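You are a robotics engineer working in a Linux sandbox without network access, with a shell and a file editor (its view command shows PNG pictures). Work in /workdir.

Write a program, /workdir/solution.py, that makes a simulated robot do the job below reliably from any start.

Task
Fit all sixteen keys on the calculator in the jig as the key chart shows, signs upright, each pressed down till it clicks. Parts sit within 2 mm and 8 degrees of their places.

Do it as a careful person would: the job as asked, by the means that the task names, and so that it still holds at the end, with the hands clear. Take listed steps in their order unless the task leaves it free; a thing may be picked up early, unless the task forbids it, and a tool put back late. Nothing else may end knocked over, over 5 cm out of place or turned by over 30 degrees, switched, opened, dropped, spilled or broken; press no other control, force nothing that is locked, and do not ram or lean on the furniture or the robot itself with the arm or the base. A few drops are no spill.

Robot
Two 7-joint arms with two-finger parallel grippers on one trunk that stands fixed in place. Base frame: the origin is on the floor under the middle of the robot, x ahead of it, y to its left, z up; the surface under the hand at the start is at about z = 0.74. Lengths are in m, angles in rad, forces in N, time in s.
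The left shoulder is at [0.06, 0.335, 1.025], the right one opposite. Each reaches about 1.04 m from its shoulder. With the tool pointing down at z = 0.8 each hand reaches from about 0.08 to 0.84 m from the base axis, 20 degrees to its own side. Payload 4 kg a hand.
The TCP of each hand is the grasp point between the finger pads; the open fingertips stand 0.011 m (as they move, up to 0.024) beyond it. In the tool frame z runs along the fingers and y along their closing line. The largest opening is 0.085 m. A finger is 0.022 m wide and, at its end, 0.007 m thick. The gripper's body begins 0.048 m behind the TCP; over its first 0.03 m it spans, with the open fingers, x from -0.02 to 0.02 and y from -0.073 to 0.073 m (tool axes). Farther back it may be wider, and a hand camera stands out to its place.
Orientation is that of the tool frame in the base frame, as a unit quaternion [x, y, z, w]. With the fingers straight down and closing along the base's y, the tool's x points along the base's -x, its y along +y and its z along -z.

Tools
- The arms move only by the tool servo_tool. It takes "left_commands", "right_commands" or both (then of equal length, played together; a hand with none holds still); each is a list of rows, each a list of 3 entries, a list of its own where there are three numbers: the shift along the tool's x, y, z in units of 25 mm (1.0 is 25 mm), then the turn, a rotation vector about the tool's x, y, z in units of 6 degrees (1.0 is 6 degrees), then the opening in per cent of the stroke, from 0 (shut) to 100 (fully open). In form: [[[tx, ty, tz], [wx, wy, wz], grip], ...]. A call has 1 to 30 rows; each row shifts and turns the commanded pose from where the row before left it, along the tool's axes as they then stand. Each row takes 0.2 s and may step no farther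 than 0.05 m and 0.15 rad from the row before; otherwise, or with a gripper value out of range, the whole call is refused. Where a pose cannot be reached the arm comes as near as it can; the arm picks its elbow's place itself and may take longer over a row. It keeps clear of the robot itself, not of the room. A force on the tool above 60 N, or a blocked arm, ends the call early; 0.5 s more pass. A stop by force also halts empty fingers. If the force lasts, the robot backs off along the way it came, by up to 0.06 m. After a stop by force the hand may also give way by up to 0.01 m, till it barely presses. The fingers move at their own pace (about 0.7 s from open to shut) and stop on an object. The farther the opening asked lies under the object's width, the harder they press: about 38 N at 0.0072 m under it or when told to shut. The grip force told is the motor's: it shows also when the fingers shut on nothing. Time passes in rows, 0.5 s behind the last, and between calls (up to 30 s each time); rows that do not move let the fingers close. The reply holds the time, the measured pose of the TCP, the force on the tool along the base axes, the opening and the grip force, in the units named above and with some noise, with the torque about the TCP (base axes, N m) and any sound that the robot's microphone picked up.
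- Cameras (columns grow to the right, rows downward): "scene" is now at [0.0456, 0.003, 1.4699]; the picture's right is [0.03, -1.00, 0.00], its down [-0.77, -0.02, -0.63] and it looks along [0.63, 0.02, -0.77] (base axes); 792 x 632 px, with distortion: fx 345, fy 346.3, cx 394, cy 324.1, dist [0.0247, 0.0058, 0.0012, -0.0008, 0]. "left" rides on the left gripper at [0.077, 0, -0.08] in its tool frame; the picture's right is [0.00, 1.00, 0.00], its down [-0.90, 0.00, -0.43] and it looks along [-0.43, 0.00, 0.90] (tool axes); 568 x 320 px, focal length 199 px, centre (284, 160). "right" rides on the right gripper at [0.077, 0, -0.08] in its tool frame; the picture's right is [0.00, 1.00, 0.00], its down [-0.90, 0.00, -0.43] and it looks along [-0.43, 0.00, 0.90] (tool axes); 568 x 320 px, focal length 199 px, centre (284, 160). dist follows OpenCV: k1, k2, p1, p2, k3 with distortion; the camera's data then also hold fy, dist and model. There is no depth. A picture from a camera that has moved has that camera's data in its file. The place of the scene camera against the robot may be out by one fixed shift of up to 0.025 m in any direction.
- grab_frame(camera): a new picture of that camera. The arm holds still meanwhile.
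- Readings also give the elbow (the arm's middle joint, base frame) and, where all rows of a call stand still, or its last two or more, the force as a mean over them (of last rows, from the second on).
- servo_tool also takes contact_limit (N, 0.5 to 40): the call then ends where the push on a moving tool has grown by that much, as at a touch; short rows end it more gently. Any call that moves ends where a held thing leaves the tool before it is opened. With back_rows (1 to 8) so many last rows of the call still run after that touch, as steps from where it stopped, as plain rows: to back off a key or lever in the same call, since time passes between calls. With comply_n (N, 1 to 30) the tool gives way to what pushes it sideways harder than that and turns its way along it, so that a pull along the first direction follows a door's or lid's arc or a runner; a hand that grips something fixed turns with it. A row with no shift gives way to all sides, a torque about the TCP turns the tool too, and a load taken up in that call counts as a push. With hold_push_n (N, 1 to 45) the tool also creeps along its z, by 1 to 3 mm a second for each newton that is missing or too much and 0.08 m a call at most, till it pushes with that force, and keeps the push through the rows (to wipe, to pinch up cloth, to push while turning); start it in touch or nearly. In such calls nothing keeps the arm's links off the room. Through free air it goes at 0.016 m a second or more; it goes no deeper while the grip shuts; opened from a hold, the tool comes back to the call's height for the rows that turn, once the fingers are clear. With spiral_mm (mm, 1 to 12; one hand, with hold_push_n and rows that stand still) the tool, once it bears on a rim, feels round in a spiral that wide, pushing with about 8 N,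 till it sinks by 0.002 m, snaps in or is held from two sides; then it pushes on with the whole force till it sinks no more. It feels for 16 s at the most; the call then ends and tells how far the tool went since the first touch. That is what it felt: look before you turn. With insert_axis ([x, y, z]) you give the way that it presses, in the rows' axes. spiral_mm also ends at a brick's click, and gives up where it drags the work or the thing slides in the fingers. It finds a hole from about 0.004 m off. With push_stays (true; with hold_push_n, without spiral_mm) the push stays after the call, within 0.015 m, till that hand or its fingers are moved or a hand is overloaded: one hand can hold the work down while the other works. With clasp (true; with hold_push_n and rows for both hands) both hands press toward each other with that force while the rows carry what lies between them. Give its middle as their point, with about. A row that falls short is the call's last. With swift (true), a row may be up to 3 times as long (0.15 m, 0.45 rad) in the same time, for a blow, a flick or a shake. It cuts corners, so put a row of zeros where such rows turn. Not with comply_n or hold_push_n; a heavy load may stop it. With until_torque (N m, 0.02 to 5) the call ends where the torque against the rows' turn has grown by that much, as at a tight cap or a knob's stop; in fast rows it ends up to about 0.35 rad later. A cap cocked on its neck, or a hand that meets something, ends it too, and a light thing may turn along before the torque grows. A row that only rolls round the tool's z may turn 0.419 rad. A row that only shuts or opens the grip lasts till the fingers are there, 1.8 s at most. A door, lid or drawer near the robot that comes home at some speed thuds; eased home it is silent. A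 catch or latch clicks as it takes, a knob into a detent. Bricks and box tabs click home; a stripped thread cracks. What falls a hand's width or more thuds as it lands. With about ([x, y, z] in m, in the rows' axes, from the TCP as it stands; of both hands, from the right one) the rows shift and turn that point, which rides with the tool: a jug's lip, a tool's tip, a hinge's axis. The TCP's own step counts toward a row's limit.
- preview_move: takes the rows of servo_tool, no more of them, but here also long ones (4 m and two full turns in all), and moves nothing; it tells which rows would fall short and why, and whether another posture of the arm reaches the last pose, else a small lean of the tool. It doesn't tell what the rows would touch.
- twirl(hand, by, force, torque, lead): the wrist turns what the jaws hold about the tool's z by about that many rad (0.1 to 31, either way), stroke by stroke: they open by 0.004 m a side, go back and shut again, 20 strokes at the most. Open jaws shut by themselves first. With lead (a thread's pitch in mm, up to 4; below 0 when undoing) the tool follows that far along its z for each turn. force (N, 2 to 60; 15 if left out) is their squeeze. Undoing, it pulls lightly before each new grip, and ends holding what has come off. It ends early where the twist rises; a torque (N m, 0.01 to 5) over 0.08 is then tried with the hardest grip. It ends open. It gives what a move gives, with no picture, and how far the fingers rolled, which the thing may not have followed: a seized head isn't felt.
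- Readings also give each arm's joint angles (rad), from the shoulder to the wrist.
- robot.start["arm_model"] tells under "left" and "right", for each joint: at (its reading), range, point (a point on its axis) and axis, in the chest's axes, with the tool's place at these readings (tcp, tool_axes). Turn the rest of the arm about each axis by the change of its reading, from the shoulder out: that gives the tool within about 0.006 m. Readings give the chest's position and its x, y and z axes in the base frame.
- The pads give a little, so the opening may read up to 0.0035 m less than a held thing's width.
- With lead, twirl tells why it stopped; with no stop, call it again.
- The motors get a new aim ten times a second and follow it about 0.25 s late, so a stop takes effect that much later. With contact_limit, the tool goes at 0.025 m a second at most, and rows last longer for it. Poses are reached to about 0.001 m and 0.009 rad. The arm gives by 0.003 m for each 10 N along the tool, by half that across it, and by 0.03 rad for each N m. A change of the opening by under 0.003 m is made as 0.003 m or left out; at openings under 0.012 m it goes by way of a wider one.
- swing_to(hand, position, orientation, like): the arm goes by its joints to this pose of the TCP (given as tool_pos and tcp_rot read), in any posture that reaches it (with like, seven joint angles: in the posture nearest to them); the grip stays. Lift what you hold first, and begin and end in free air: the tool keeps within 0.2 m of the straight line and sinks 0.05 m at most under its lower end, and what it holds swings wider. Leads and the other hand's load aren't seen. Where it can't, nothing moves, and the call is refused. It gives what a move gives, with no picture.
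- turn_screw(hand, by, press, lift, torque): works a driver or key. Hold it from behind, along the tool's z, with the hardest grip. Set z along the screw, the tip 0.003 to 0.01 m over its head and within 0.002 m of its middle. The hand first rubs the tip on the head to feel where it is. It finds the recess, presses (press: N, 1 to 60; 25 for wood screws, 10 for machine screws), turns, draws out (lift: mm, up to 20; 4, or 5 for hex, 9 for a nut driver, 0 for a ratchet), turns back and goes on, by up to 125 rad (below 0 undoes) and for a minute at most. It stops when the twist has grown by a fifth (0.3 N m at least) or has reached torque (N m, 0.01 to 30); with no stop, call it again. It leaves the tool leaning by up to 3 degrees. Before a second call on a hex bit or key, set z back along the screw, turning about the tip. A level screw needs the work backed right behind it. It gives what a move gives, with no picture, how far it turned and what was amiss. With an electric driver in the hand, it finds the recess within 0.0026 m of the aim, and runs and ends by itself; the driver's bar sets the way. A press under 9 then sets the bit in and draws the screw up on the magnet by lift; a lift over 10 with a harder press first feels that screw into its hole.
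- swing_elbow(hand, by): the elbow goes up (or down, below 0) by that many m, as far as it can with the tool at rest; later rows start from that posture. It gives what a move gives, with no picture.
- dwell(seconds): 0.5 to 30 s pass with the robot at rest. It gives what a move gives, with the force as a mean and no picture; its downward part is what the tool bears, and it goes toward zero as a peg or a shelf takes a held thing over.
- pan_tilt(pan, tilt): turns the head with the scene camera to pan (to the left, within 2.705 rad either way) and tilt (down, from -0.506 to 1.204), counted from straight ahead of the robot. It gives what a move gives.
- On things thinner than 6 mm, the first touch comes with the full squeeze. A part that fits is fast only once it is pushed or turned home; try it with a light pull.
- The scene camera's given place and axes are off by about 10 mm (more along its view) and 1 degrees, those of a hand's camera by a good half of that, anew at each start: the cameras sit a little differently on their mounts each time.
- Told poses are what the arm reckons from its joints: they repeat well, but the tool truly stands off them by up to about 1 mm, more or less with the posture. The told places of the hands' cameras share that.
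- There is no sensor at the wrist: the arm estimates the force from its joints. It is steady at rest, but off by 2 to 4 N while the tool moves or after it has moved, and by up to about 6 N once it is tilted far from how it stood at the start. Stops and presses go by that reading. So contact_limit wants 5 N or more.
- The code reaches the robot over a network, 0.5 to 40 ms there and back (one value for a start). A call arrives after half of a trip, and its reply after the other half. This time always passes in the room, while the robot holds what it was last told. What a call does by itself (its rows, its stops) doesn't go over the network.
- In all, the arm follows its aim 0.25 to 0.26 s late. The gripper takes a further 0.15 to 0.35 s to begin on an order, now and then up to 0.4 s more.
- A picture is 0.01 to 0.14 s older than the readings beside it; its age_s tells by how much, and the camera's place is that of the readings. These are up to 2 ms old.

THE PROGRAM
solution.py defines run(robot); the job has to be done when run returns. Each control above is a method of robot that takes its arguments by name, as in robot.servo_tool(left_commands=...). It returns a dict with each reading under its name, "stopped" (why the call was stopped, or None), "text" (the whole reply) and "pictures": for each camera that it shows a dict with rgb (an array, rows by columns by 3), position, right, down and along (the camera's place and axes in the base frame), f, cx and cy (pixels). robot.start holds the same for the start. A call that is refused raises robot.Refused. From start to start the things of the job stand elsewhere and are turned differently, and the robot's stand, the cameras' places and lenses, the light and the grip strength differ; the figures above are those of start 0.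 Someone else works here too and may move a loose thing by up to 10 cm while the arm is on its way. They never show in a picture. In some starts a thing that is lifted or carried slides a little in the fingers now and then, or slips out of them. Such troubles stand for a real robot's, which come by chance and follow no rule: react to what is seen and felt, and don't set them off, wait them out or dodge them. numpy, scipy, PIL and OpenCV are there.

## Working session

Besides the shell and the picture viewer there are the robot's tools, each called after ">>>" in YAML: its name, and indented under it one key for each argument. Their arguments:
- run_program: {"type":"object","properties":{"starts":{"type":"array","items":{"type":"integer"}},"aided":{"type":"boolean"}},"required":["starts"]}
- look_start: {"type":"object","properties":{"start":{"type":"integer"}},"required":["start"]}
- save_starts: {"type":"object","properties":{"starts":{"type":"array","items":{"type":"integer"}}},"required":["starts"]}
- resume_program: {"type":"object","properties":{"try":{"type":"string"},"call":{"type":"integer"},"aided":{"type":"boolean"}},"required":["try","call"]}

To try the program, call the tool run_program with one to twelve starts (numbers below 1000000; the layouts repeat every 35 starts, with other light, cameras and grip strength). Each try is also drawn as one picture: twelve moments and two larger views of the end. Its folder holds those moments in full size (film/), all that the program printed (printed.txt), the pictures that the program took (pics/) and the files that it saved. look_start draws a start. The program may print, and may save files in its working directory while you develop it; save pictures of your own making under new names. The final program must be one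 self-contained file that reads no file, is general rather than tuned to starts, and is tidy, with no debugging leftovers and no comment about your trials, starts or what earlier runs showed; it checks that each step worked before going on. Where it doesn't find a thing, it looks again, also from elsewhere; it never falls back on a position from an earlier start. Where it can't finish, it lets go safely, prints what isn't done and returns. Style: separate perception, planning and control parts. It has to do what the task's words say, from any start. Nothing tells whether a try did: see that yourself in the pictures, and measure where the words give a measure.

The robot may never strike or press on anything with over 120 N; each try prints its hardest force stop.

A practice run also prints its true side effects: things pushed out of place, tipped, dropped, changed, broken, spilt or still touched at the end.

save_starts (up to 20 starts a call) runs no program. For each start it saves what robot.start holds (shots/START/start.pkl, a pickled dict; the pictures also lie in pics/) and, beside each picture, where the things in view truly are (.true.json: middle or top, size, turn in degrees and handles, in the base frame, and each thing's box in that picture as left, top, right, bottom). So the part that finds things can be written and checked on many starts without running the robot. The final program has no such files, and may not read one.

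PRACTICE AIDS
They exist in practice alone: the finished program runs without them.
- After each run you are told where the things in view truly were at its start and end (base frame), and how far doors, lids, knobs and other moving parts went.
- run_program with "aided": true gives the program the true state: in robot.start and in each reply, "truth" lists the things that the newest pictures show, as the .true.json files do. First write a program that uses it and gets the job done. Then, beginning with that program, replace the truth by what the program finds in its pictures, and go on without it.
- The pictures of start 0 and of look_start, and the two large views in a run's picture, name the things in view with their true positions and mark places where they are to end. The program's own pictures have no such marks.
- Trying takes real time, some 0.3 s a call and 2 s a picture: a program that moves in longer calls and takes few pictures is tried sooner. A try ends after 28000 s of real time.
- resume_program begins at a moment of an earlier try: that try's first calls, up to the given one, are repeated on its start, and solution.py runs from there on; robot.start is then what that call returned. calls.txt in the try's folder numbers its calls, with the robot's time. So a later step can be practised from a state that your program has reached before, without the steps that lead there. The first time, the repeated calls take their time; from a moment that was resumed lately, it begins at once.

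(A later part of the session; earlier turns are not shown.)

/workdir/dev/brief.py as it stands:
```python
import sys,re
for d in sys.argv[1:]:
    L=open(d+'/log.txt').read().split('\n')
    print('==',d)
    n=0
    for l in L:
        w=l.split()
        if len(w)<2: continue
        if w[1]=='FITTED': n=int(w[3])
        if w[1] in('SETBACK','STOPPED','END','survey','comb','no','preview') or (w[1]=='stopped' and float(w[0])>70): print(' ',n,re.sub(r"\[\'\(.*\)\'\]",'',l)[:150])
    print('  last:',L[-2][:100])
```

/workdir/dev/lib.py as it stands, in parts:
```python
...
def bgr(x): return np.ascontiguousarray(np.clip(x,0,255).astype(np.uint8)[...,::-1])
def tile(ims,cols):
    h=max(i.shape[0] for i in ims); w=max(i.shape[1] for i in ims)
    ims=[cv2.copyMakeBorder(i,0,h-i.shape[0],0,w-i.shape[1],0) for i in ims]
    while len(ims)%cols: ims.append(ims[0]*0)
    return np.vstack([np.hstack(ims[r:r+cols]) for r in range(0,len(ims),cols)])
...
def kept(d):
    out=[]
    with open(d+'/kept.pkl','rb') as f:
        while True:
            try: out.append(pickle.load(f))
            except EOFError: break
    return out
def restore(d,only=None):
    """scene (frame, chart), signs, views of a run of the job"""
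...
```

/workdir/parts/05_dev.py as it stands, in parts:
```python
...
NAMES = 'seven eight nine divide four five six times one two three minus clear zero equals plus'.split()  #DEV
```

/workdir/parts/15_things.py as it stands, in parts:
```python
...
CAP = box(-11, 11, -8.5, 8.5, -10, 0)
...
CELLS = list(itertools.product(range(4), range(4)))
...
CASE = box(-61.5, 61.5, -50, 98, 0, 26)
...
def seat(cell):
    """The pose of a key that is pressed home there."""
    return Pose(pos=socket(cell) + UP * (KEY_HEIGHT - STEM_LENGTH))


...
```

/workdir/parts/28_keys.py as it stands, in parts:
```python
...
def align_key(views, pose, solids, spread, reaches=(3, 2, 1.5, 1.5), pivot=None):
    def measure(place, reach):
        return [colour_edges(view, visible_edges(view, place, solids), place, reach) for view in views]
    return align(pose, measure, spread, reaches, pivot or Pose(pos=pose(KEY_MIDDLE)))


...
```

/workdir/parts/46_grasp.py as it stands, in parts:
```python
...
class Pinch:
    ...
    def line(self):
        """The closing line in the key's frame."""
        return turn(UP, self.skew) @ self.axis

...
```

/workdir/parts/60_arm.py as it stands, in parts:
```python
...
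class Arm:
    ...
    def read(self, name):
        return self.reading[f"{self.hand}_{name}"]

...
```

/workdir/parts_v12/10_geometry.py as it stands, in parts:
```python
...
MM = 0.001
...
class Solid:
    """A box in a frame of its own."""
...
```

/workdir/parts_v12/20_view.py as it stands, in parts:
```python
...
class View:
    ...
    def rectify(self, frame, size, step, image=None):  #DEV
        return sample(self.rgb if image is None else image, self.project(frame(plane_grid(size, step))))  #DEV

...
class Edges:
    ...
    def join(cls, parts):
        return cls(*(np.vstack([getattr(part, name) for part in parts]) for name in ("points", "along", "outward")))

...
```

>>> run_program:
  starts: [39,41,49,50,61,62,36,43]

```text
start 39: the program ran to its end; ended at 867 s after 737 calls; force stops 0; side effects: none; picture: runs/016_start39/film.png
truly, at the start (base frame, m): seven key middle [0.439, 0.112, 0.75], turned -121.0 degrees; eight key middle [0.409, 0.216, 0.75], turned 118.0 degrees; nine key middle [0.696, 0.138, 0.75], turned 180.0 degrees; divide key middle [0.521, 0.091, 0.75], turned -116.0 degrees; four key middle [0.729, 0.337, 0.75], turned 37.0 degrees; five key middle [0.46, -0.038, 0.75], turned 89.0 degrees; six key middle [0.528, -0.053, 0.75], turned 49.0 degrees; times key middle [0.752, 0.123, 0.75], turned -70.0 degrees; one key middle [0.45, 0.044, 0.75], turned -86.0 degrees; two key middle [0.588, 0.357, 0.75], turned 9.0 degrees; three key middle [0.549, 0.298, 0.751], turned -77.0 degrees; minus key middle [0.746, -0.022, 0.75], turned 107.0 degrees; clear key middle [0.417, -0.072, 0.75], turned 27.0 degrees; zero key middle [0.677, 0.313, 0.75], turned 19.0 degrees; equals key middle [0.742, 0.255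, 0.75], turned 45.0 degrees; plus key middle [0.503, -0.19, 0.75], turned 175.0 degrees
truly, at the end (base frame, m): seven key middle [0.631, 0.091, 0.766], turned -90.0 degrees; eight key middle [0.631, 0.064, 0.766], turned -89.0 degrees; nine key middle [0.631, 0.037, 0.766], turned -90.0 degrees; divide key middle [0.631, 0.01, 0.766], turned 90.0 degrees; four key middle [0.609, 0.091, 0.766], turned -90.0 degrees; five key middle [0.609, 0.064, 0.766], turned -90.0 degrees; six key middle [0.609, 0.037, 0.766], turned -90.0 degrees; times key middle [0.609, 0.01, 0.766], turned 90.0 degrees; one key middle [0.587, 0.091, 0.766], turned -90.0 degrees; two key middle [0.587, 0.064, 0.766], turned -90.0 degrees; three key middle [0.587, 0.037, 0.766], turned -90.0 degrees; minus key middle [0.587, 0.01, 0.766], turned -90.0 degrees; clear key middle [0.565, 0.091, 0.766], turned -90.0 degrees; zero key middle [0.565, 0.064, 0.766], turned -90.0 degrees; equals key middle [0.565, 0.037, 0.766], turned -90.0 degrees; plus key middle [0.565, 0.01, 0.766], turned 90.0 degrees
setback: no readable key at [ 0.46 -0.04  0.75]
all sixteen keys are fitted

start 41: the program ran to its end; ended at 700 s after 592 calls; force stops 0; side effects: none; picture: runs/016_start41/film.png
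truly, at the start (base frame, m): seven key middle [0.701, 0.172, 0.75], turned -1.0 degrees; eight key middle [0.591, 0.163, 0.75], turned 74.0 degrees; nine key middle [0.352, 0.041, 0.75], turned -6.0 degrees; divide key middle [0.46, -0.379, 0.75], turned 34.0 degrees; four key middle [0.459, 0.214, 0.75], turned -7.0 degrees; five key middle [0.44, -0.148, 0.75], turned 23.0 degrees; six key middle [0.632, -0.396, 0.75], turned 91.0 degrees; times key middle [0.693, -0.133, 0.75], turned 84.0 degrees; one key middle [0.364, -0.161, 0.75], turned 80.0 degrees; two key middle [0.695, -0.044, 0.75], turned -162.0 degrees; three key middle [0.509, -0.011, 0.75], turned 11.0 degrees; minus key middle [0.43, -0.041, 0.75], turned 34.0 degrees; clear key middle [0.557, -0.4, 0.75], turned 47.0 degrees; zero key middle [0.425, -0.207, 0.75], turned 9.0 degrees; equals key middle [0.433, 0.062, 0.75], turned 121.0 degrees; plus key middle [0.584, -0.194, 0.75], turned 82.0 degrees
truly, at the end (base frame, m): seven key middle [0.581, -0.059, 0.766], turned -90.0 degrees; eight key middle [0.581, -0.086, 0.766], turned -90.0 degrees; nine key middle [0.581, -0.113, 0.766], turned -90.0 degrees; divide key middle [0.581, -0.14, 0.766], turned -90.0 degrees; four key middle [0.559, -0.059, 0.766], turned -91.0 degrees; five key middle [0.559, -0.086, 0.766], turned -90.0 degrees; six key middle [0.559, -0.113, 0.766], turned -90.0 degrees; times key middle [0.559, -0.14, 0.766], turned -90.0 degrees; one key middle [0.537, -0.059, 0.766], turned -90.0 degrees; two key middle [0.537, -0.086, 0.766], turned -90.0 degrees; three key middle [0.537, -0.113, 0.766], turned -90.0 degrees; minus key middle [0.537, -0.14, 0.766], turned -90.0 degrees; clear key middle [0.515, -0.059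, 0.766], turned -90.0 degrees; zero key middle [0.515, -0.086, 0.766], turned -90.0 degrees; equals key middle [0.515, -0.113, 0.766], turned -90.0 degrees; plus key middle [0.515, -0.14, 0.766], turned -90.0 degrees
all sixteen keys are fitted

start 49: the program ran to its end; ended at 856 s after 757 calls; force stops 0; side effects: none; picture: runs/016_start49/film.png
truly, at the start (base frame, m): seven key middle [0.456, -0.014, 0.75], turned -168.0 degrees; eight key middle [0.57, 0.048, 0.75], turned 51.0 degrees; nine key middle [0.682, 0.065, 0.75], turned -125.0 degrees; divide key middle [0.559, -0.146, 0.749], turned -129.0 degrees; four key middle [0.59, 0.218, 0.75], turned -65.0 degrees; five key middle [0.659, -0.354, 0.75], turned -163.0 degrees; six key middle [0.319, -0.22, 0.75], turned -166.0 degrees; times key middle [0.403, -0.078, 0.75], turned -50.0 degrees; one key middle [0.43, -0.181, 0.75], turned 32.0 degrees; two key middle [0.634, 0.224, 0.75], turned -61.0 degrees; three key middle [0.411, 0.124, 0.75], turned -65.0 degrees; minus key middle [0.427, -0.23, 0.75], turned 131.0 degrees; clear key middle [0.355, -0.039, 0.75], turned 18.0 degrees; zero key middle [0.539, 0.236, 0.75], turned -132.0 degrees; equals key middle [0.459, 0.224, 0.75], turned 77.0 degrees; plus key middle [0.389, 0.002, 0.75], turned 162.0 degrees
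truly, at the end (base frame, m): seven key middle [0.581, -0.009, 0.766], turned -90.0 degrees; eight key middle [0.581, -0.035, 0.766], turned -90.0 degrees; nine key middle [0.581, -0.063, 0.766], turned -90.0 degrees; divide key middle [0.581, -0.09, 0.766], turned 90.0 degrees; four key middle [0.559, -0.009, 0.766], turned -90.0 degrees; five key middle [0.559, -0.036, 0.766], turned -90.0 degrees; six key middle [0.559, -0.063, 0.766], turned -90.0 degrees; times key middle [0.559, -0.09, 0.766], turned -89.0 degrees; one key middle [0.537, -0.009, 0.766], turned -89.0 degrees; two key middle [0.537, -0.036, 0.766], turned -90.0 degrees; three key middle [0.537, -0.062, 0.766], turned -90.0 degrees; minus key middle [0.537, -0.09, 0.766], turned -90.0 degrees; clear key middle [0.515, -0.009, 0.766], turned -90.0 degrees; zero key middle [0.515, -0.036, 0.766], turned 90.0 degrees; equals key middle [0.515, -0.063, 0.766], turned -90.0 degrees; plus key middle [0.515, -0.09, 0.766], turned -89.0 degrees
setback: no readable key at [ 0.32 -0.22  0.75]
setback: the left arm was stopped: stopped in row 4 (left hand): the held thing left the tool; the commanded pose is now the measured one
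all sixteen keys are fitted

start 50: the program ran to its end; ended at 817 s after 703 calls; force stops 0; side effects: none; picture: runs/016_start50/film.png
truly, at the start (base frame, m): seven key middle [0.771, 0.184, 0.75], turned -9.0 degrees; eight key middle [0.631, 0.275, 0.75], turned 168.0 degrees; nine key middle [0.489, 0.162, 0.75], turned -83.0 degrees; divide key middle [0.679, -0.107, 0.748], turned 168.0 degrees; four key middle [0.479, 0.067, 0.75], turned 124.0 degrees; five key middle [0.734, -0.294, 0.75], turned -177.0 degrees; six key middle [0.612, 0.098, 0.75], turned 167.0 degrees; times key middle [0.481, -0.113, 0.75], turned 159.0 degrees; one key middle [0.545, -0.105, 0.75], turned -178.0 degrees; two key middle [0.703, 0.305, 0.75], turned -88.0 degrees; three key middle [0.424, 0.18, 0.75], turned 25.0 degrees; minus key middle [0.624, -0.309, 0.75], turned -34.0 degrees; clear key middle [0.506, -0.257, 0.75], turned 1.0 degrees; zero key middle [0.436, 0.048, 0.75], turned 108.0 degrees; equals key middle [0.742, 0.074, 0.75], turned -9.0 degrees; plus key middle [0.489, -0.191, 0.75], turned -140.0 degrees
truly, at the end (base frame, m): seven key middle [0.631, 0.04, 0.766], turned -90.0 degrees; eight key middle [0.631, 0.014, 0.766], turned -90.0 degrees; nine key middle [0.631, -0.014, 0.766], turned -90.0 degrees; divide key middle [0.631, -0.041, 0.766], turned 90.0 degrees; four key middle [0.609, 0.04, 0.766], turned -90.0 degrees; five key middle [0.609, 0.014, 0.766], turned -90.0 degrees; six key middle [0.609, -0.014, 0.766], turned -90.0 degrees; times key middle [0.609, -0.041, 0.766], turned -90.0 degrees; one key middle [0.587, 0.04, 0.766], turned -90.0 degrees; two key middle [0.587, 0.013, 0.766],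 turned -90.0 degrees; three key middle [0.587, -0.014, 0.766], turned -90.0 degrees; minus key middle [0.587, -0.04, 0.766], turned 90.0 degrees; clear key middle [0.565, 0.041, 0.766], turned -90.0 degrees; zero key middle [0.565, 0.013, 0.766], turned -90.0 degrees; equals key middle [0.565, -0.013, 0.766], turned 91.0 degrees; plus key middle [0.565, -0.041, 0.766], turned 90.0 degrees
setback: no readable key at [0.74 0.07 0.75]
all sixteen keys are fitted

start 61: the program ran to its end; ended at 825 s after 707 calls; force stops 0; side effects: none; picture: runs/016_start61/film.png
truly, at the start (base frame, m): seven key middle [0.435, 0.078, 0.75], turned 14.0 degrees; eight key middle [0.606, -0.209, 0.751], turned -83.0 degrees; nine key middle [0.462, -0.126, 0.75], turned -105.0 degrees; divide key middle [0.528, -0.434, 0.75], turned 138.0 degrees; four key middle [0.606, 0.208, 0.75], turned 96.0 degrees; five key middle [0.492, -0.371, 0.75], turned 133.0 degrees; six key middle [0.639, -0.391, 0.75], turned 101.0 degrees; times key middle [0.681, -0.428, 0.75], turned 36.0 degrees; one key middle [0.684, -0.092, 0.75], turned 45.0 degrees; two key middle [0.654, 0.001, 0.75], turned 15.0 degrees; three key middle [0.669, 0.163, 0.75], turned -126.0 degrees; minus key middle [0.526, -0.004, 0.75], turned 108.0 degrees; clear key middle [0.392, -0.318, 0.75], turned 151.0 degrees; zero key middle [0.389, -0.082, 0.75], turned -83.0 degrees; equals key middle [0.397, -0.044, 0.75], turned 166.0 degrees; plus key middle [0.69, -0.251, 0.75], turned 146.0 degrees
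truly, at the end (base frame, m): seven key middle [0.581, -0.06, 0.766], turned -90.0 degrees; eight key middle [0.581, -0.087, 0.766], turned -90.0 degrees; nine key middle [0.581, -0.114, 0.766], turned -90.0 degrees; divide key middle [0.581, -0.141, 0.766], turned 90.0 degrees; four key middle [0.559, -0.06, 0.766], turned -90.0 degrees; five key middle [0.559, -0.087, 0.766], turned -90.0 degrees; six key middle [0.559, -0.114, 0.766], turned -90.0 degrees; times key middle [0.559, -0.141, 0.766], turned -91.0 degrees; one key middle [0.537, -0.06, 0.766], turned -90.0 degrees; two key middle [0.537, -0.087, 0.766], turned -90.0 degrees; three key middle [0.537, -0.114, 0.766], turned -90.0 degrees; minus key middle [0.537, -0.141, 0.766], turned -90.0 degrees; clear key middle [0.515, -0.06, 0.766], turned -90.0 degrees; zero key middle [0.515, -0.087, 0.766], turned 90.0 degrees; equals key middle [0.515, -0.114, 0.766], turned -90.0 degrees; plus key middle [0.515, -0.141, 0.766], turned -90.0 degrees
setback: no readable key at [0.61 0.21 0.75]
all sixteen keys are fitted

start 62: the program ran to its end; ended at 875 s after 793 calls; force stops 0; side effects: none; picture: runs/016_start62/film.png
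truly, at the start (base frame, m): seven key middle [0.601, 0.317, 0.75], turned 24.0 degrees; eight key middle [0.422, 0.194, 0.75], turned -81.0 degrees; nine key middle [0.741, 0.263, 0.75], turned 127.0 degrees; divide key middle [0.424, -0.065, 0.75], turned -168.0 degrees; four key middle [0.623, 0.111, 0.748], turned -144.0 degrees; five key middle [0.581, -0.335, 0.75], turned -118.0 degrees; six key middle [0.576, -0.108, 0.75], turned 51.0 degrees; times key middle [0.46, 0.01, 0.75], turned 80.0 degrees; one key middle [0.42, -0.142, 0.75], turned 22.0 degrees; two key middle [0.374, 0.025, 0.75], turned -98.0 degrees; three key middle [0.539, 0.262, 0.75], turned 135.0 degrees; minus key middle [0.686, 0.056, 0.75], turned 94.0 degrees; clear key middle [0.41, 0.103, 0.75], turned -92.0 degrees; zero key middle [0.691, -0.133, 0.75], turned 174.0 degrees; equals key middle [0.452, 0.127, 0.75], turned -135.0 degrees; plus key middle [0.652, -0.273, 0.75], turned 129.0 degrees
truly, at the end (base frame, m): seven key middle [0.581, 0.04, 0.766], turned -90.0 degrees; eight key middle [0.581, 0.013, 0.766], turned -90.0 degrees; nine key middle [0.581, -0.014, 0.766], turned -89.0 degrees; divide key middle [0.581, -0.041, 0.766], turned 90.0 degrees; four key middle [0.559, 0.04, 0.766], turned -90.0 degrees; five key middle [0.559, 0.013, 0.766], turned -90.0 degrees; six key middle [0.559, -0.014, 0.766], turned -90.0 degrees; times key middle [0.559, -0.041, 0.766], turned -90.0 degrees; one key middle [0.537, 0.04, 0.766], turned -90.0 degrees; two key middle [0.537, 0.013, 0.766], turned -90.0 degrees; three key middle [0.537, -0.014, 0.766], turned -90.0 degrees; minus key middle [0.537, -0.041, 0.766], turned -90.0 degrees; clear key middle [0.515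, 0.04, 0.766], turned -90.0 degrees; zero key middle [0.515, 0.013, 0.766], turned -90.0 degrees; equals key middle [0.515, -0.014, 0.766], turned 90.0 degrees; plus key middle [0.515, -0.041, 0.766], turned 90.0 degrees
setback: the key at [0.46 0.01 0.75] has been moved
setback: a key has slid in the fingers
setback: a key has slid in the fingers
all sixteen keys are fitted

start 36: the program ran to its end; ended at 770 s after 693 calls; force stops 0; side effects: none; picture: runs/016_start36/film.png
truly, at the start (base frame, m): seven key middle [0.692, 0.197, 0.75], turned -41.0 degrees; eight key middle [0.51, 0.21, 0.75], turned 41.0 degrees; nine key middle [0.628, 0.173, 0.75], turned -164.0 degrees; divide key middle [0.464, -0.176, 0.75], turned -90.0 degrees; four key middle [0.781, -0.067, 0.75], turned 94.0 degrees; five key middle [0.508, -0.159, 0.75], turned -164.0 degrees; six key middle [0.611, -0.388, 0.75], turned -156.0 degrees; times key middle [0.672, -0.007, 0.75], turned 148.0 degrees; one key middle [0.543, -0.087, 0.75], turned 165.0 degrees; two key middle [0.721, 0.007, 0.75], turned -24.0 degrees; three key middle [0.57, -0.15, 0.75], turned -19.0 degrees; minus key middle [0.788, -0.2, 0.75], turned -141.0 degrees; clear key middle [0.491, -0.078, 0.75], turned 32.0 degrees; zero key middle [0.496, 0.015, 0.75], turned 168.0 degrees; equals key middle [0.823, 0.191, 0.75], turned 132.0 degrees; plus key middle [0.447, -0.268, 0.75], turned 16.0 degrees
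truly, at the end (base frame, m): seven key middle [0.682, -0.06, 0.766], turned -90.0 degrees; eight key middle [0.682, -0.087, 0.766], turned -88.0 degrees; nine key middle [0.682, -0.114, 0.766], turned -90.0 degrees; divide key middle [0.682, -0.14, 0.766], turned 90.0 degrees; four key middle [0.66, -0.059, 0.766], turned -90.0 degrees; five key middle [0.66, -0.087, 0.766], turned -91.0 degrees; six key middle [0.66, -0.114, 0.766], turned -90.0 degrees; times key middle [0.66, -0.141, 0.766], turned -93.0 degrees; one key middle [0.638, -0.059, 0.766], turned -92.0 degrees; two key middle [0.638, -0.086, 0.766], turned -90.0 degrees; three key middle [0.638, -0.114, 0.766], turned -90.0 degrees; minus key middle [0.638, -0.141, 0.766], turned 90.0 degrees; clear key middle [0.616, -0.06, 0.766], turned -90.0 degrees; zero key middle [0.616, -0.087, 0.766], turned -90.0 degrees; equals key middle [0.616, -0.114, 0.766], turned 90.0 degrees; plus key middle [0.616, -0.141, 0.766], turned -88.0 degrees
setback: no readable key at [0.63 0.17 0.75]
all sixteen keys are fitted

start 43: the program ran to its end; ended at 794 s after 742 calls; force stops 0; side effects: none; picture: runs/016_start43/film.png
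truly, at the start (base frame, m): seven key middle [0.69, 0.2, 0.75], turned -91.0 degrees; eight key middle [0.388, 0.228, 0.75], turned 178.0 degrees; nine key middle [0.672, 0.386, 0.75], turned -60.0 degrees; divide key middle [0.689, 0.003, 0.75], turned -92.0 degrees; four key middle [0.579, 0.383, 0.75], turned 167.0 degrees; five key middle [0.69, 0.117, 0.75], turned 37.0 degrees; six key middle [0.435, 0.086, 0.75], turned 35.0 degrees; times key middle [0.576, -0.181, 0.75], turned -89.0 degrees; one key middle [0.396, -0.028, 0.75], turned 64.0 degrees; two key middle [0.35, 0.283, 0.75], turned 78.0 degrees; three key middle [0.682, 0.162, 0.75], turned 177.0 degrees; minus key middle [0.568, 0.002, 0.75], turned 114.0 degrees; clear key middle [0.684, -0.165, 0.75], turned 63.0 degrees; zero key middle [0.521, 0.363, 0.75], turned -156.0 degrees; equals key middle [0.448, 0.2, 0.75], turned 143.0 degrees; plus key middle [0.695, 0.075, 0.75], turned -18.0 degrees
truly, at the end (base frame, m): seven key middle [0.581, 0.14, 0.766], turned -89.0 degrees; eight key middle [0.581, 0.114, 0.766], turned -90.0 degrees; nine key middle [0.581, 0.087, 0.766], turned -90.0 degrees; divide key middle [0.581, 0.06, 0.766], turned 90.0 degrees; four key middle [0.559, 0.141, 0.766], turned -90.0 degrees; five key middle [0.559, 0.114, 0.766], turned -90.0 degrees; six key middle [0.559, 0.087, 0.766], turned -91.0 degrees; times key middle [0.559, 0.06, 0.766], turned 90.0 degrees; one key middle [0.537, 0.141, 0.766], turned -90.0 degrees; two key middle [0.537, 0.114, 0.766], turned -90.0 degrees; three key middle [0.537, 0.087, 0.766], turned -90.0 degrees; minus key middle [0.537, 0.06, 0.766], turned -90.0 degrees; clear key middle [0.515, 0.141, 0.766], turned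 -90.0 degrees; zero key middle [0.515, 0.114, 0.766], turned 90.0 degrees; equals key middle [0.515, 0.087, 0.766], turned -90.0 degrees; plus key middle [0.515, 0.06, 0.766], turned 91.0 degrees
setback: a key has slid in the fingers
setback: a key has slid in the fingers
setback: the right arm was stopped: stopped in row 4 (right hand): the held thing left the tool; the commanded pose is now the measured one
all sixteen keys are fitted
```

```bash
cd /workdir; python3 dev/brief.py runs/016_start* | grep -v "last:"; cat dev/lib.py; ls dev; ls shots | head -50
```

```text
== runs/016_start36
  0  109.3 survey 26 views 16 keys  real 151 cpu 7 mem 257
  12  513.0 SETBACK no readable key at [0.63 0.17 0.75]
  12  543.5 survey 12 views 4 keys  real 979 cpu 46 mem 346
  16  770.2 END [] real 1497 cpu 64 mem 346
== runs/016_start39
  0   98.8 survey 26 views 16 keys  real 151 cpu 17 mem 338
  4  239.9 SETBACK no readable key at [ 0.46 -0.04  0.75]
  4  265.2 survey 12 views 12 keys  real 433 cpu 46 mem 339
  16  867.0 END [] real 1669 cpu 113 mem 339
== runs/016_start41
  0  112.8 survey 26 views 16 keys  real 172 cpu 14 mem 342
  16  699.7 END [] real 1471 cpu 60 mem 346
== runs/016_start43
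  0  105.2 survey 26 views 16 keys  real 153 cpu 8 mem 248
  10  441.7 SETBACK a key has slid in the fingers
  10  469.9 survey 12 views 6 keys  real 782 cpu 32 mem 338
  11  537.9 SETBACK a key has slid in the fingers
  11  563.1 survey 12 views 5 keys  real 969 cpu 39 mem 338
  11  586.3 stopped right stopped in row 4 (right hand): the held thing left the tool; the commanded pose is now the measured one [-2.1, 1.5, -3.4] 0.0
  11  588.5 SETBACK the right arm was stopped: stopped in row 4 (right hand): the held thing left the tool; the commanded pose is now the measured one
  11  617.1 survey 12 views 5 keys  real 1058 cpu 43 mem 338
  16  794.4 END [] real 1514 cpu 60 mem 338
== runs/016_start49
  0   97.8 survey 26 views 16 keys  real 169 cpu 26 mem 342
  0  131.3 SETBACK no readable key at [ 0.32 -0.22  0.75]
  0  159.7 survey 12 views 16 keys  real 256 cpu 38 mem 358
  2  239.2 stopped left stopped in row 4 (left hand): the held thing left the tool; the commanded pose is now the measured one [-1.0, -0.2, -0.6] 0.0
  2  241.5 SETBACK the left arm was stopped: stopped in row 4 (left hand): the held thing left the tool; the commanded pose is now the measured one
  2  265.6 survey 12 views 14 keys  real 418 cpu 58 mem 358
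  16  856.1 END [] real 1631 cpu 112 mem 358
== runs/016_start50
  0  108.6 survey 26 views 16 keys  real 162 cpu 15 mem 342
  10  417.0 SETBACK no readable key at [0.74 0.07 0.75]
  10  442.9 survey 12 views 6 keys  real 761 cpu 56 mem 344
  16  817.2 END [] real 1571 cpu 96 mem 344
== runs/016_start61
  0  115.6 survey 26 views 16 keys  real 178 cpu 15 mem 343
  5  284.5 SETBACK no readable key at [0.61 0.21 0.75]
  5  310.6 survey 12 views 11 keys  real 493 cpu 44 mem 353
  16  824.9 END [] real 1570 cpu 88 mem 353
== runs/016_start62
  0   96.6 survey 26 views 16 keys  real 153 cpu 12 mem 341
  6  279.6 SETBACK the key at [0.46 0.01 0.75] has been moved
  6  304.8 survey 12 views 10 keys  real 503 cpu 40 mem 344
  11  498.5 SETBACK a key has slid in the fingers
  11  524.5 survey 12 views 5 keys  real 923 cpu 62 mem 344
  12  598.1 SETBACK a key has slid in the fingers
  12  623.9 survey 12 views 4 keys  real 1134 cpu 73 mem 344
  16  874.9 END [] real 1653 cpu 100 mem 344
import sys,glob,pickle,json,os
sys.path.insert(0,'/workdir')
src=''.join(open(f).read() for f in sorted(glob.glob('/workdir/parts/*.py')))
exec(compile(src,'parts','exec'))
from PIL import Image
def load_run(d,only=None):
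    V=pickle.load(open(d+'/views.pkl','rb'))
    pics=[p for p in sorted(glob.glob(d+'/pics/*.png'),key=lambda p:int(os.path.basename(p).split('_')[0])) if not os.path.basename(p).startswith('000') and 'scene' not in p]
    cams={h:Camera(h) for h in HANDS}
    out=[]
    for n,(v,p) in enumerate(zip(V,pics)):
        if only is not None and n not in only: continue
        j=json.load(open(p[:-4]+'.json'))
        pic=dict(rgb=np.array(Image.open(p).convert('RGB')),f=v['f'],cx=284,cy=160)
        w=View(cams[v['hand']],pic,Pose(v['rot'],v['pos']),v['gap']); w.tag=v['tag']; w.number=n; w.file=p; w.rec=v
        cams[v['hand']].mount=Pose(*v['mount'])
        out.append(w)
    return cams,out
def calibrated(d,tags=('cal','survey','lookout')):
    cams,V=load_run(d); F={}
    for h in HANDS:
        cams[h].mount=CAMERA_MOUNT
        F[h]=calibrate(cams[h],[v for v in V if v.tag in tags and v.camera.hand==h],0.74)
    for v in V:
        if v.camera.hand=='right': v.tool=v.tool.shifted(F['left'].pos-F['right'].pos); v.cache={}
    return F['left'],V
def wire(im,v,pose,ext,sc,col=(0,255,255),off=(0,0)):
    P=corners(ext); p=(v.project(pose(P))+0.5-off)*sc-0.5
    for i in range(8):
        for b in (1,2,4):
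            if not i&b: cv2.line(im,tuple(np.round(p[i]*8).astype(int)),tuple(np.round(p[i|b]*8).astype(int)),col,1,cv2.LINE_AA,3)
def bgr(x): return np.ascontiguousarray(np.clip(x,0,255).astype(np.uint8)[...,::-1])
def tile(ims,cols):
    h=max(i.shape[0] for i in ims); w=max(i.shape[1] for i in ims)
    ims=[cv2.copyMakeBorder(i,0,h-i.shape[0],0,w-i.shape[1],0) for i in ims]
    while len(ims)%cols: ims.append(ims[0]*0)
    return np.vstack([np.hstack(ims[r:r+cols]) for r in range(0,len(ims),cols)])
def truth(s):
    T={}
    for f in glob.glob(f'/workdir/shots/{s%35}/pics/*.true.json'):
        for t in json.load(open(f))['things']: T[t['name'].split()[0]]=t
    return T
def kept(d):
    out=[]
    with open(d+'/kept.pkl','rb') as f:
        while True:
            try: out.append(pickle.load(f))
            except EOFError: break
    return out
def restore(d,only=None):
    """scene (frame, chart), signs, views of a run of the job"""
    cams,V=load_run(d,only); K=kept(d)
    rot,pos,shift=[k[3] for k in K if k[0]=='frame'][0]
    scene=Scene(Pose(rot,pos))
    for v in V:
        if v.camera.hand=='left' and not v.rec['shift'].any(): v.tool=v.tool.shifted(shift); v.cache={}
    signs=None
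    for k in K:
        if k[0]=='chart':
            scene.charts=[Solid(Pose(k[3][0],k[3][1]),k[3][2])]
            signs=Signs.__new__(Signs); signs.pictures=k[3][3]
    return scene,signs,V
def show_map(scene,name):
    im=cv2.applyColorMap(np.clip(scene.clutter/0.3*255,0,255).astype(np.uint8),cv2.COLORMAP_JET)
    im[scene.clutter==0]=(40,60,20)
    im[scene.footprint(scene.fixtures,0)]=(200,200,200)
    im[scene.footprint([s for k in scene.loose for s in key_solids(k.pose)],0)]=(255,255,255)
    cv2.imwrite(name,cv2.resize(np.ascontiguousarray(im[::-1,::-1]),None,fx=1.6,fy=1.6,interpolation=cv2.INTER_NEAREST))

def crop(v,point,half=40,sc=4,label=''):
    p=np.round(v.project(np.asarray(point))).astype(int)
    im=cv2.copyMakeBorder(bgr(v.rgb),300,300,300,300,0)
    p=np.clip(p,-250,[800,570])
    c=cv2.resize(im[300+p[1]-half:300+p[1]+half,300+p[0]-half:300+p[0]+half],None,fx=sc,fy=sc,interpolation=cv2.INTER_CUBIC)
    cv2.putText(c,'%d %s %s'%(v.number,v.tag,label),(3,14),0,0.45,(0,255,255),1)
    return c,p-half

def scene42(shift=(0,0,0)):
    rot,pos,cl,tr,ch,ks=pickle.load(open('/workdir/v/scene42.pkl','rb'))
    shift=np.round(np.array(shift)/MAP_STEP)*MAP_STEP
    s=Scene(Pose(rot,pos+shift)); s.clutter=np.roll(cl,np.round(shift[:2]/MAP_STEP).astype(int),(0,1))
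    s.trays=[Solid(Pose(r,p+shift),e) for r,p,e in tr]; s.charts=[Solid(Pose(r,p+shift),e) for r,p,e in ch]
    s.loose=[Key(Pose(r,p+shift),(1,1)) for r,p in ks]
    return s
base.py
brief.py
build.sh
cal12.pkl
collect1.py
e1.py
e2.py
e3.py
e4.py
ed.py
lib.py
monitor.sh
mont.py
plan_test.py
t1.py
t10.py
t11.py
t12.py
t13.py
t14.py
t2.py
t3.py
t4.py
t5.py
t6.py
t7.py
t8.py
t9.py
0
1
10
11
12
13
14
15
16
17
18
19
2
20
21
22
23
24
25
26
27
28
29
3
30
31
32
33
34
4
5
6
7
8
9
```

```bash
cd /workdir && cat dev/t10.py; ls v | head -80; cat shots/4/pics/000_scene.true.json | head -c 1500
```

```text
exec(open('/workdir/dev/lib.py').read())
log=lambda *a:None
for d in sys.argv[1:]:
    VV=pickle.load(open(d+'/views.pkl','rb'))
    idx=[n for n,v in enumerate(VV) if v['tag']=='check'][-3:]
    if not idx: continue
    scene,signs,V=restore(d,idx)
    out=[]
    for cell in CELLS:
        home=scene.frame@seat(cell)
        others=[Solid(scene.frame@seat(c),CAP) for c in CELLS if c!=cell]+[Solid(scene.frame,CASE)]
        p=home.inverse()@align_key(V,home,others,[MM,MM,1e-5,1e-5,1e-5,0.1],(2,1.5,1.5))
        out.append((np.degrees(p.yaw),*(p.pos[:2]*1000)))
    out=np.array(out); print(d,'yaw',out[:,0].round(1),'max shift',abs(out[:,1:]).max(0))
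a.png
a.txt
b.png
b.txt
keys42.pkl
m.png
map.png
sc0.png
sc1.png
scene42.pkl
signs.png
{"time_s": 0.0, "things": [{"name": "seven key", "centre": [0.439, 0.112, 0.75], "size": [0.022, 0.017, 0.02], "yaw": -121.0, "tilt": 0, "foot_top_z": [0.74, 0.76], "box": [337, 323, 349, 334]}, {"name": "eight key", "centre": [0.409, 0.216, 0.75], "size": [0.022, 0.017, 0.02], "yaw": 118.0, "tilt": 0, "foot_top_z": [0.74, 0.76], "box": [291, 335, 303, 345]}, {"name": "nine key", "centre": [0.696, 0.138, 0.75], "size": [0.022, 0.017, 0.02], "yaw": 180.0, "tilt": 24, "foot_top_z": [0.737, 0.762], "box": [337, 245, 344, 253]}, {"name": "divide key", "centre": [0.521, 0.091, 0.75], "size": [0.022, 0.017, 0.02], "yaw": -116.0, "tilt": 0, "foot_top_z": [0.74, 0.76], "box": [348, 295, 359, 305]}, {"name": "four key", "centre": [0.729, 0.337, 0.75], "size": [0.022, 0.017, 0.02], "yaw": 37.0, "tilt": 0, "foot_top_z": [0.74, 0.76], "box": [265, 236, 275, 245]}, {"name": "five key", "centre": [0.46, -0.038, 0.75], "size": [0.022, 0.017, 0.02], "yaw": 89.0, "tilt": 0, "foot_top_z": [0.74, 0.76], "box": [400, 317, 410, 325]}, {"name": "six key", "centre": [0.528, -0.053, 0.75], "size": [0.022, 0.017, 0.02], "yaw": 49.0, "tilt": 0, "foot_top_z": [0.74, 0.76], "box": [405, 292, 416, 302]}, {"name": "times key", "centre": [0.753, 0.123, 0.75], "size": [0.022, 0.017, 0.02], "yaw": -70.0, "tilt": 0, "foot_top_z": [0.74, 0.76], "box": [343, 231, 352, 239]}, {"name": "one key", "centre": [0.45, 0.044, 0.75], "size": [0.022, 0.017, 0.02], "yaw": -86.0, "tilt": 0, "foot_top_z": [0.74, 0.76], "box
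```

```bash
cd /workdir && ls runs/016_start39 && cat > dev/t15.py <<'EOF'
exec(open('/workdir/dev/lib.py').read())
log=lambda *a:None
T={39:'++---+',41:'------',49:'+--+--',50:'+-+-++',61:'+--+--',62:'+---++',36:'+-+-+-',43:'++-+-+'}
sym=['divide','times','minus','zero','equals','plus']
acc={}
for s,t in T.items():
    d='runs/016_start%d'%s
    VV=pickle.load(open(d+'/views.pkl','rb'))
    idx=[n for n,v in enumerate(VV) if v['tag']=='check'][-3:]
    scene,signs,V=restore(d,idx)
    row=[]
    for name,w in zip(sym,t):
        cell=CELLS[NAMES.index(name)]
        home=scene.frame@seat(cell)
        others=[Solid(scene.frame@seat(c),CAP) for c in CELLS if c!=cell]+[Solid(scene.frame,CASE)]
        ims=[]
        for v in V:
            p=align_key([v],home,others,[MM,MM,1e-5,1e-5,1e-5,0.1],(2,1.5,1.5))
            ims.append(v.rectify(p,(0.028,0.024),0.0001))
        im=np.mean(ims,axis=0)
        acc.setdefault((name,w),[]).append(im)
        g=im.min(axis=2)[50:-50,50:-50]; g=abs(g-np.median(g)); g=np.maximum(g-0.3*g.max(),0)
        yy,xx=np.indices(g.shape)
        row.append('%s%s %.2f %.2f'%(name[:3],w,((xx*g).sum()/g.sum()-(g.shape[1]-1)/2)*0.1,-((yy*g).sum()/g.sum()-(g.shape[0]-1)/2)*0.1))
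    print(s,' | '.join(row))
tiles=[bgr(np.mean(acc[(n,w)],axis=0)) for w in '-+' for n in sym]
for t in tiles:
    cv2.line(t,(140,0),(140,30),(0,255,255),1); cv2.line(t,(0,120),(30,120),(0,255,255),1); cv2.line(t,(250,120),(280,120),(0,255,255),1)
cv2.imwrite('v/a.png',tile(tiles,6))
EOF
python3 dev/t15.py
```

```text
calls.txt
film
film.png
kept.pkl
log.txt
pics
printed.txt
solution.py
views.pkl
39 div+ 0.46 0.08 | tim+ 0.21 0.15 | min- 0.47 -0.00 | zer- -0.08 -0.00 | equ- 0.17 -0.14 | plu+ 0.17 0.18
41 div- 0.47 0.00 | tim- 0.24 -0.03 | min- 0.45 0.03 | zer- -0.37 0.45 | equ- 0.01 -0.37 | plu- 0.34 -0.10
49 div+ 0.15 0.19 | tim- 0.35 -0.08 | min- 0.35 -0.29 | zer+ 0.16 -0.17 | equ- -0.08 -0.38 | plu- 0.25 -0.14
50 div+ 0.73 0.44 | tim- 0.27 0.21 | min+ 0.36 -0.03 | zer- -0.23 0.08 | equ+ -0.12 0.04 | plu+ 0.23 -0.18
61 div+ 0.39 0.05 | tim- 0.29 -0.04 | min- 0.62 -0.22 | zer+ 0.05 -0.12 | equ- 0.13 -0.28 | plu- 0.33 -0.18
62 div+ 0.29 0.12 | tim- 0.23 0.08 | min- 0.16 -0.13 | zer- -0.12 0.21 | equ+ 0.12 0.16 | plu+ 0.13 0.01
36 div+ 0.46 0.01 | tim- 0.18 -0.09 | min+ 0.25 -0.12 | zer- -0.23 0.36 | equ+ 0.20 0.04 | plu- 0.42 -0.12
43 div+ 0.50 0.51 | tim+ 0.31 0.20 | min- 0.39 -0.37 | zer+ 0.07 -0.43 | equ- -0.12 -0.34 | plu+ 0.37 -0.39
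```

View /workdir/v/a.png

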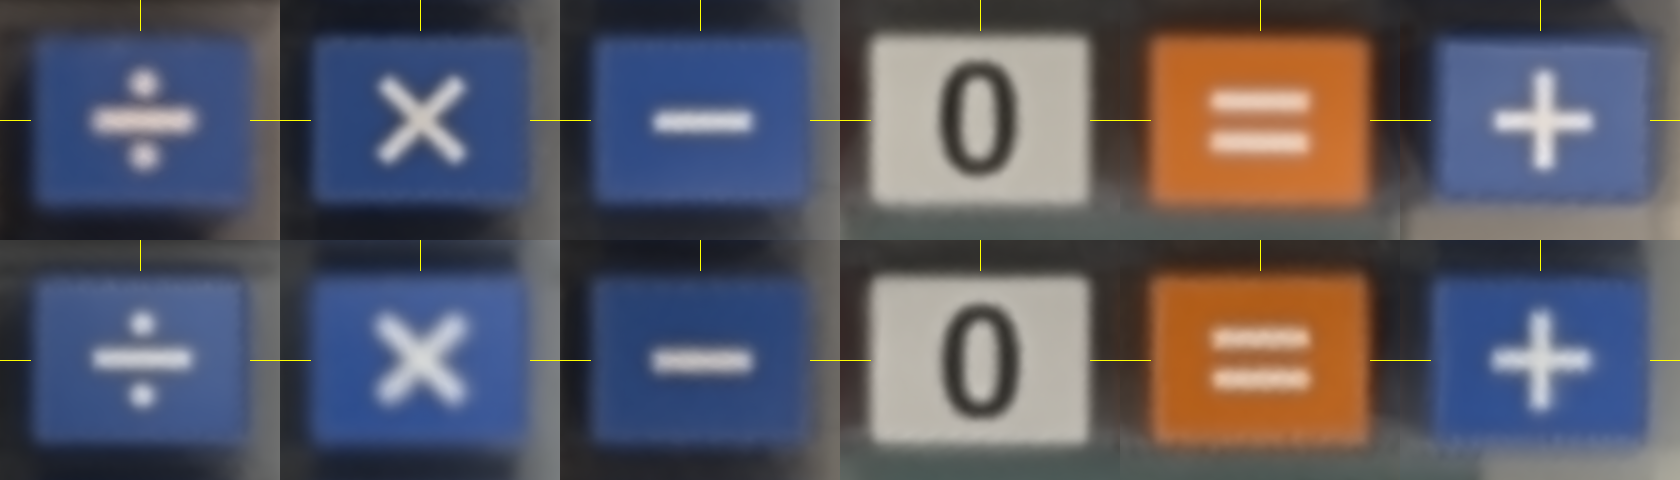

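```bash
cd /workdir && cat > dev/t16.py <<'EOF'
exec(open('/workdir/dev/lib.py').read())
P=[]
for d in sorted(glob.glob('runs/01[456]_start*')):
    K=[k for k in kept(d) if k[0]=='chart']
    pics=K[0][3][3]; P.append(pics)
    row=[]
    for name in ['divide','times','minus','zero','equals','plus','eight']:
        g=pics[NAMES.index(name)]; g=abs(g-np.median(g)); g=np.maximum(g-0.3*g.max(),0)
        yy,xx=np.indices(g.shape)
        row.append('%s %5.2f %5.2f'%(name[:3],((xx*g).sum()/g.sum()-(g.shape[1]-1)/2)*0.4,-((yy*g).sum()/g.sum()-(g.shape[0]-1)/2)*0.4))
    print(d[-2:],' | '.join(row))
m=np.mean(P,axis=0)
cv2.imwrite('v/a.png',tile([cv2.resize(np.clip(x,0,255).astype(np.uint8),None,fx=5,fy=5,interpolation=cv2.INTER_CUBIC) for x in m],4))
EOF
python3 dev/t16.py; python3 - <<'EOF'
import json,glob
ks=set()
for f in glob.glob('/workdir/shots/*/pics/*.true.json'):
    j=json.load(open(f)); ks|=set(j.keys())
    for t in j['things']: ks|=set(t.keys())
print(ks)
EOF
```

```text
48 div  0.02  0.12 | tim -0.03  0.11 | min -0.19  0.18 | zer -0.13  0.32 | equ  0.01  0.19 | plu -0.04  0.18 | eig -0.04  0.11
53 div  0.02  0.01 | tim  0.01  0.12 | min  0.01  0.18 | zer -0.06  0.32 | equ  0.04  0.17 | plu  0.03  0.17 | eig -0.04  0.18
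55 div  0.02  0.10 | tim -0.03  0.13 | min  0.15  0.18 | zer -0.14  0.26 | equ -0.12  0.14 | plu  0.04  0.14 | eig -0.09  0.18
63 div -0.06  0.07 | tim -0.11  0.11 | min -0.09  0.18 | zer -0.18  0.26 | equ -0.07  0.14 | plu -0.14  0.13 | eig -0.16  0.13
64 div -0.18  0.11 | tim -0.20  0.11 | min -0.19  0.17 | zer -0.27  0.32 | equ -0.23  0.17 | plu -0.19  0.13 | eig -0.25  0.13
70 div -0.08  0.09 | tim -0.06  0.04 | min -0.09  0.16 | zer -0.07  0.27 | equ  0.08  0.17 | plu  0.06  0.14 | eig -0.08  0.11
77 div -0.03  0.10 | tim -0.04  0.10 | min -0.06  0.14 | zer -0.17  0.26 | equ -0.07  0.15 | plu -0.03  0.17 | eig -0.10  0.18
89 div -0.11  0.07 | tim -0.12  0.07 | min -0.08  0.14 | zer -0.18  0.24 | equ -0.05  0.13 | plu -0.05  0.12 | eig -0.19  0.18
44 div -0.13  0.14 | tim -0.17  0.16 | min -0.09  0.22 | zer -0.22  0.30 | equ -0.11  0.19 | plu -0.12  0.22 | eig -0.22  0.19
45 div -0.10  0.08 | tim -0.13  0.10 | min -0.08  0.16 | zer -0.18  0.30 | equ -0.01  0.20 | plu -0.08  0.14 | eig -0.11  0.17
46 div -0.37  0.07 | tim -0.24  0.13 | min -0.20  0.20 | zer -0.27  0.27 | equ -0.16  0.20 | plu -0.20  0.20 | eig -0.25  0.15
51 div  0.07  0.00 | tim  0.05  0.01 | min  0.04  0.06 | zer  0.02  0.19 | equ  0.09  0.07 | plu  0.08  0.08 | eig -0.02  0.05
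60 div -0.10  0.09 | tim -0.11  0.15 | min -0.09  0.16 | zer -0.20  0.23 | equ -0.12  0.16 | plu -0.11  0.13 | eig -0.19  0.17
67 div -0.09  0.09 | tim -0.06  0.06 | min -0.04  0.16 | zer -0.13  0.23 | equ -0.01  0.12 | plu -0.06  0.16 | eig -0.11  0.15
88 div -0.06 -0.02 | tim  0.01  0.05 | min -0.00  0.14 | zer -0.14  0.25 | equ  0.03  0.12 | plu  0.02  0.07 | eig -0.04  0.12
90 div -0.04  0.01 | tim -0.08  0.11 | min -0.03  0.18 | zer -0.15  0.25 | equ -0.07  0.15 | plu  0.00  0.14 | eig -0.08  0.14
36 div -0.07  0.20 | tim -0.11  0.16 | min -0.09  0.21 | zer -0.16  0.26 | equ -0.05  0.16 | plu -0.07  0.17 | eig -0.14  0.17
39 div -0.15  0.04 | tim -0.16  0.04 | min -0.13  0.14 | zer -0.17  0.27 | equ -0.13  0.10 | plu -0.15  0.18 | eig -0.13  0.04
41 div -0.31  0.01 | tim -0.12  0.09 | min -0.02  0.17 | zer  0.03  0.20 | equ  0.01  0.18 | plu -0.11  0.17 | eig -0.06  0.16
43 div -0.19  0.07 | tim -0.20  0.08 | min -0.20  0.14 | zer -0.26  0.20 | equ -0.18  0.09 | plu -0.13  0.12 | eig -0.23  0.15
49 div -0.13  0.13 | tim -0.11  0.14 | min -0.11  0.22 | zer -0.16  0.30 | equ -0.12  0.21 | plu -0.15  0.24 | eig -0.14  0.19
50 div -0.04  0.17 | tim -0.07  0.13 | min -0.04  0.15 | zer -0.17  0.20 | equ -0.08  0.05 | plu -0.06  0.14 | eig -0.14  0.20
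61 div -0.06  0.08 | tim -0.09  0.15 | min -0.11  0.22 | zer -0.13  0.34 | equ  0.08  0.25 | plu -0.02  0.28 | eig -0.04  0.06
62 div -0.27  0.03 | tim -0.17  0.08 | min -0.09  0.16 | zer -0.15  0.22 | equ -0.05  0.16 | plu -0.08  0.15 | eig -0.18  0.19
{'tilt', 'yaw', 'things', 'name', 'box', 'time_s', 'centre', 'foot_top_z', 'size'}
```

View /workdir/v/a.png

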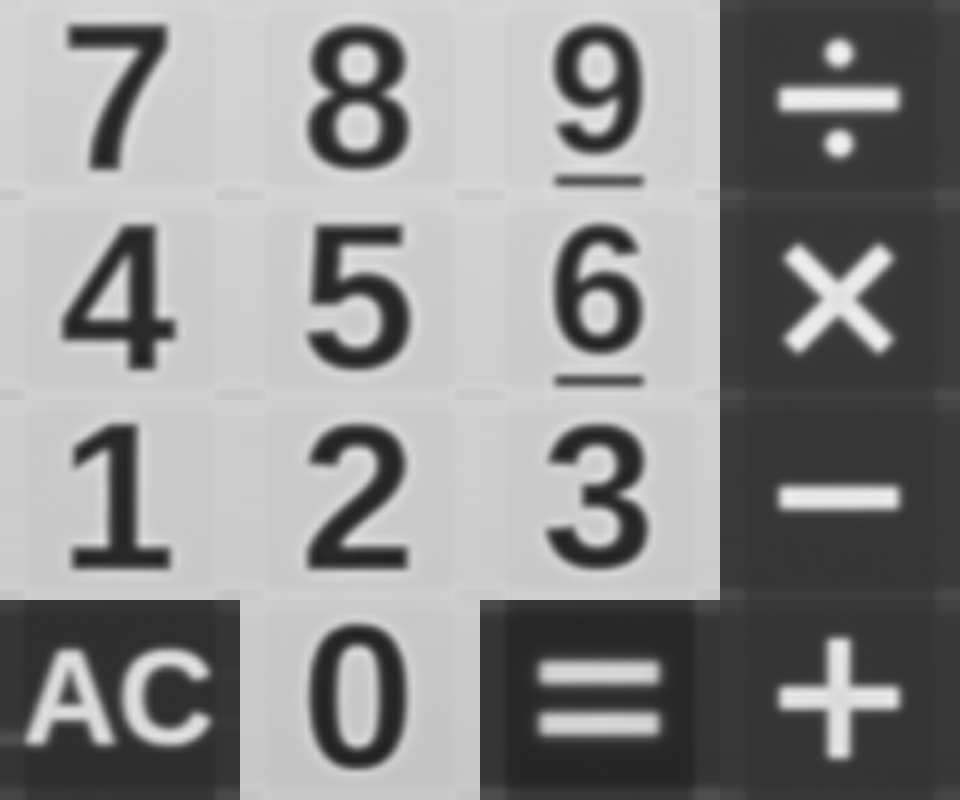

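>>> save_starts:
  starts: [1001,1002,1003,1004,1005,1006,1007,1008,1009,1010,1011,1012,1013,1014,1015,1016,1017,1018,1019,1020]

```text
shots/1001: start.pkl, pics/000_scene.true.json, pics/000_right.true.json, pics/000_left.true.json
shots/1002: start.pkl, pics/000_scene.true.json, pics/000_right.true.json, pics/000_left.true.json
shots/1003: start.pkl, pics/000_scene.true.json, pics/000_right.true.json, pics/000_left.true.json
shots/1004: start.pkl, pics/000_scene.true.json, pics/000_right.true.json, pics/000_left.true.json
shots/1005: start.pkl, pics/000_scene.true.json, pics/000_right.true.json, pics/000_left.true.json
shots/1006: start.pkl, pics/000_scene.true.json, pics/000_right.true.json, pics/000_left.true.json
shots/1007: start.pkl, pics/000_scene.true.json, pics/000_right.true.json, pics/000_left.true.json
shots/1008: start.pkl, pics/000_scene.true.json, pics/000_right.true.json, pics/000_left.true.json
shots/1009: start.pkl, pics/000_scene.true.json, pics/000_right.true.json, pics/000_left.true.json
shots/1010: start.pkl, pics/000_scene.true.json, pics/000_right.true.json, pics/000_left.true.json
shots/1011: start.pkl, pics/000_scene.true.json, pics/000_right.true.json, pics/000_left.true.json
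shots/1012: start.pkl, pics/000_scene.true.json, pics/000_right.true.json, pics/000_left.true.json
shots/1013: start.pkl, pics/000_scene.true.json, pics/000_right.true.json, pics/000_left.true.json
shots/1014: start.pkl, pics/000_scene.true.json, pics/000_right.true.json, pics/000_left.true.json
shots/1015: start.pkl, pics/000_scene.true.json, pics/000_right.true.json, pics/000_left.true.json
shots/1016: start.pkl, pics/000_scene.true.json, pics/000_right.true.json, pics/000_left.true.json
shots/1017: start.pkl, pics/000_scene.true.json, pics/000_right.true.json, pics/000_left.true.json
shots/1018: start.pkl, pics/000_scene.true.json, pics/000_right.true.json, pics/000_left.true.json
shots/1019: start.pkl, pics/000_scene.true.json, pics/000_right.true.json, pics/000_left.true.json
shots/1020: start.pkl, pics/000_scene.true.json, pics/000_right.true.json, pics/000_left.true.json
```

>>> save_starts:
  starts: [71021,71022,71023,71024,71025,71026,71027,71028,71029,71030,71031,71032,71033,71034,71035,71036,71037,71038,71039,71040]

```text
shots/71021: start.pkl, pics/000_scene.true.json, pics/000_right.true.json, pics/000_left.true.json
shots/71022: start.pkl, pics/000_scene.true.json, pics/000_right.true.json, pics/000_left.true.json
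shots/71023: start.pkl, pics/000_scene.true.json, pics/000_right.true.json, pics/000_left.true.json
shots/71024: start.pkl, pics/000_scene.true.json, pics/000_right.true.json, pics/000_left.true.json
shots/71025: start.pkl, pics/000_scene.true.json, pics/000_right.true.json, pics/000_left.true.json
shots/71026: start.pkl, pics/000_scene.true.json, pics/000_right.true.json, pics/000_left.true.json
shots/71027: start.pkl, pics/000_scene.true.json, pics/000_right.true.json, pics/000_left.true.json
shots/71028: start.pkl, pics/000_scene.true.json, pics/000_right.true.json, pics/000_left.true.json
shots/71029: start.pkl, pics/000_scene.true.json, pics/000_right.true.json, pics/000_left.true.json
shots/71030: start.pkl, pics/000_scene.true.json, pics/000_right.true.json, pics/000_left.true.json
shots/71031: start.pkl, pics/000_scene.true.json, pics/000_right.true.json, pics/000_left.true.json
shots/71032: start.pkl, pics/000_scene.true.json, pics/000_right.true.json, pics/000_left.true.json
shots/71033: start.pkl, pics/000_scene.true.json, pics/000_right.true.json, pics/000_left.true.json
shots/71034: start.pkl, pics/000_scene.true.json, pics/000_right.true.json, pics/000_left.true.json
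shots/71035: start.pkl, pics/000_scene.true.json, pics/000_right.true.json, pics/000_left.true.json
shots/71036: start.pkl, pics/000_scene.true.json, pics/000_right.true.json, pics/000_left.true.json
shots/71037: start.pkl, pics/000_scene.true.json, pics/000_right.true.json, pics/000_left.true.json
shots/71038: start.pkl, pics/000_scene.true.json, pics/000_right.true.json, pics/000_left.true.json
shots/71039: start.pkl, pics/000_scene.true.json, pics/000_right.true.json, pics/000_left.true.json
shots/71040: start.pkl, pics/000_scene.true.json, pics/000_right.true.json, pics/000_left.true.json
```

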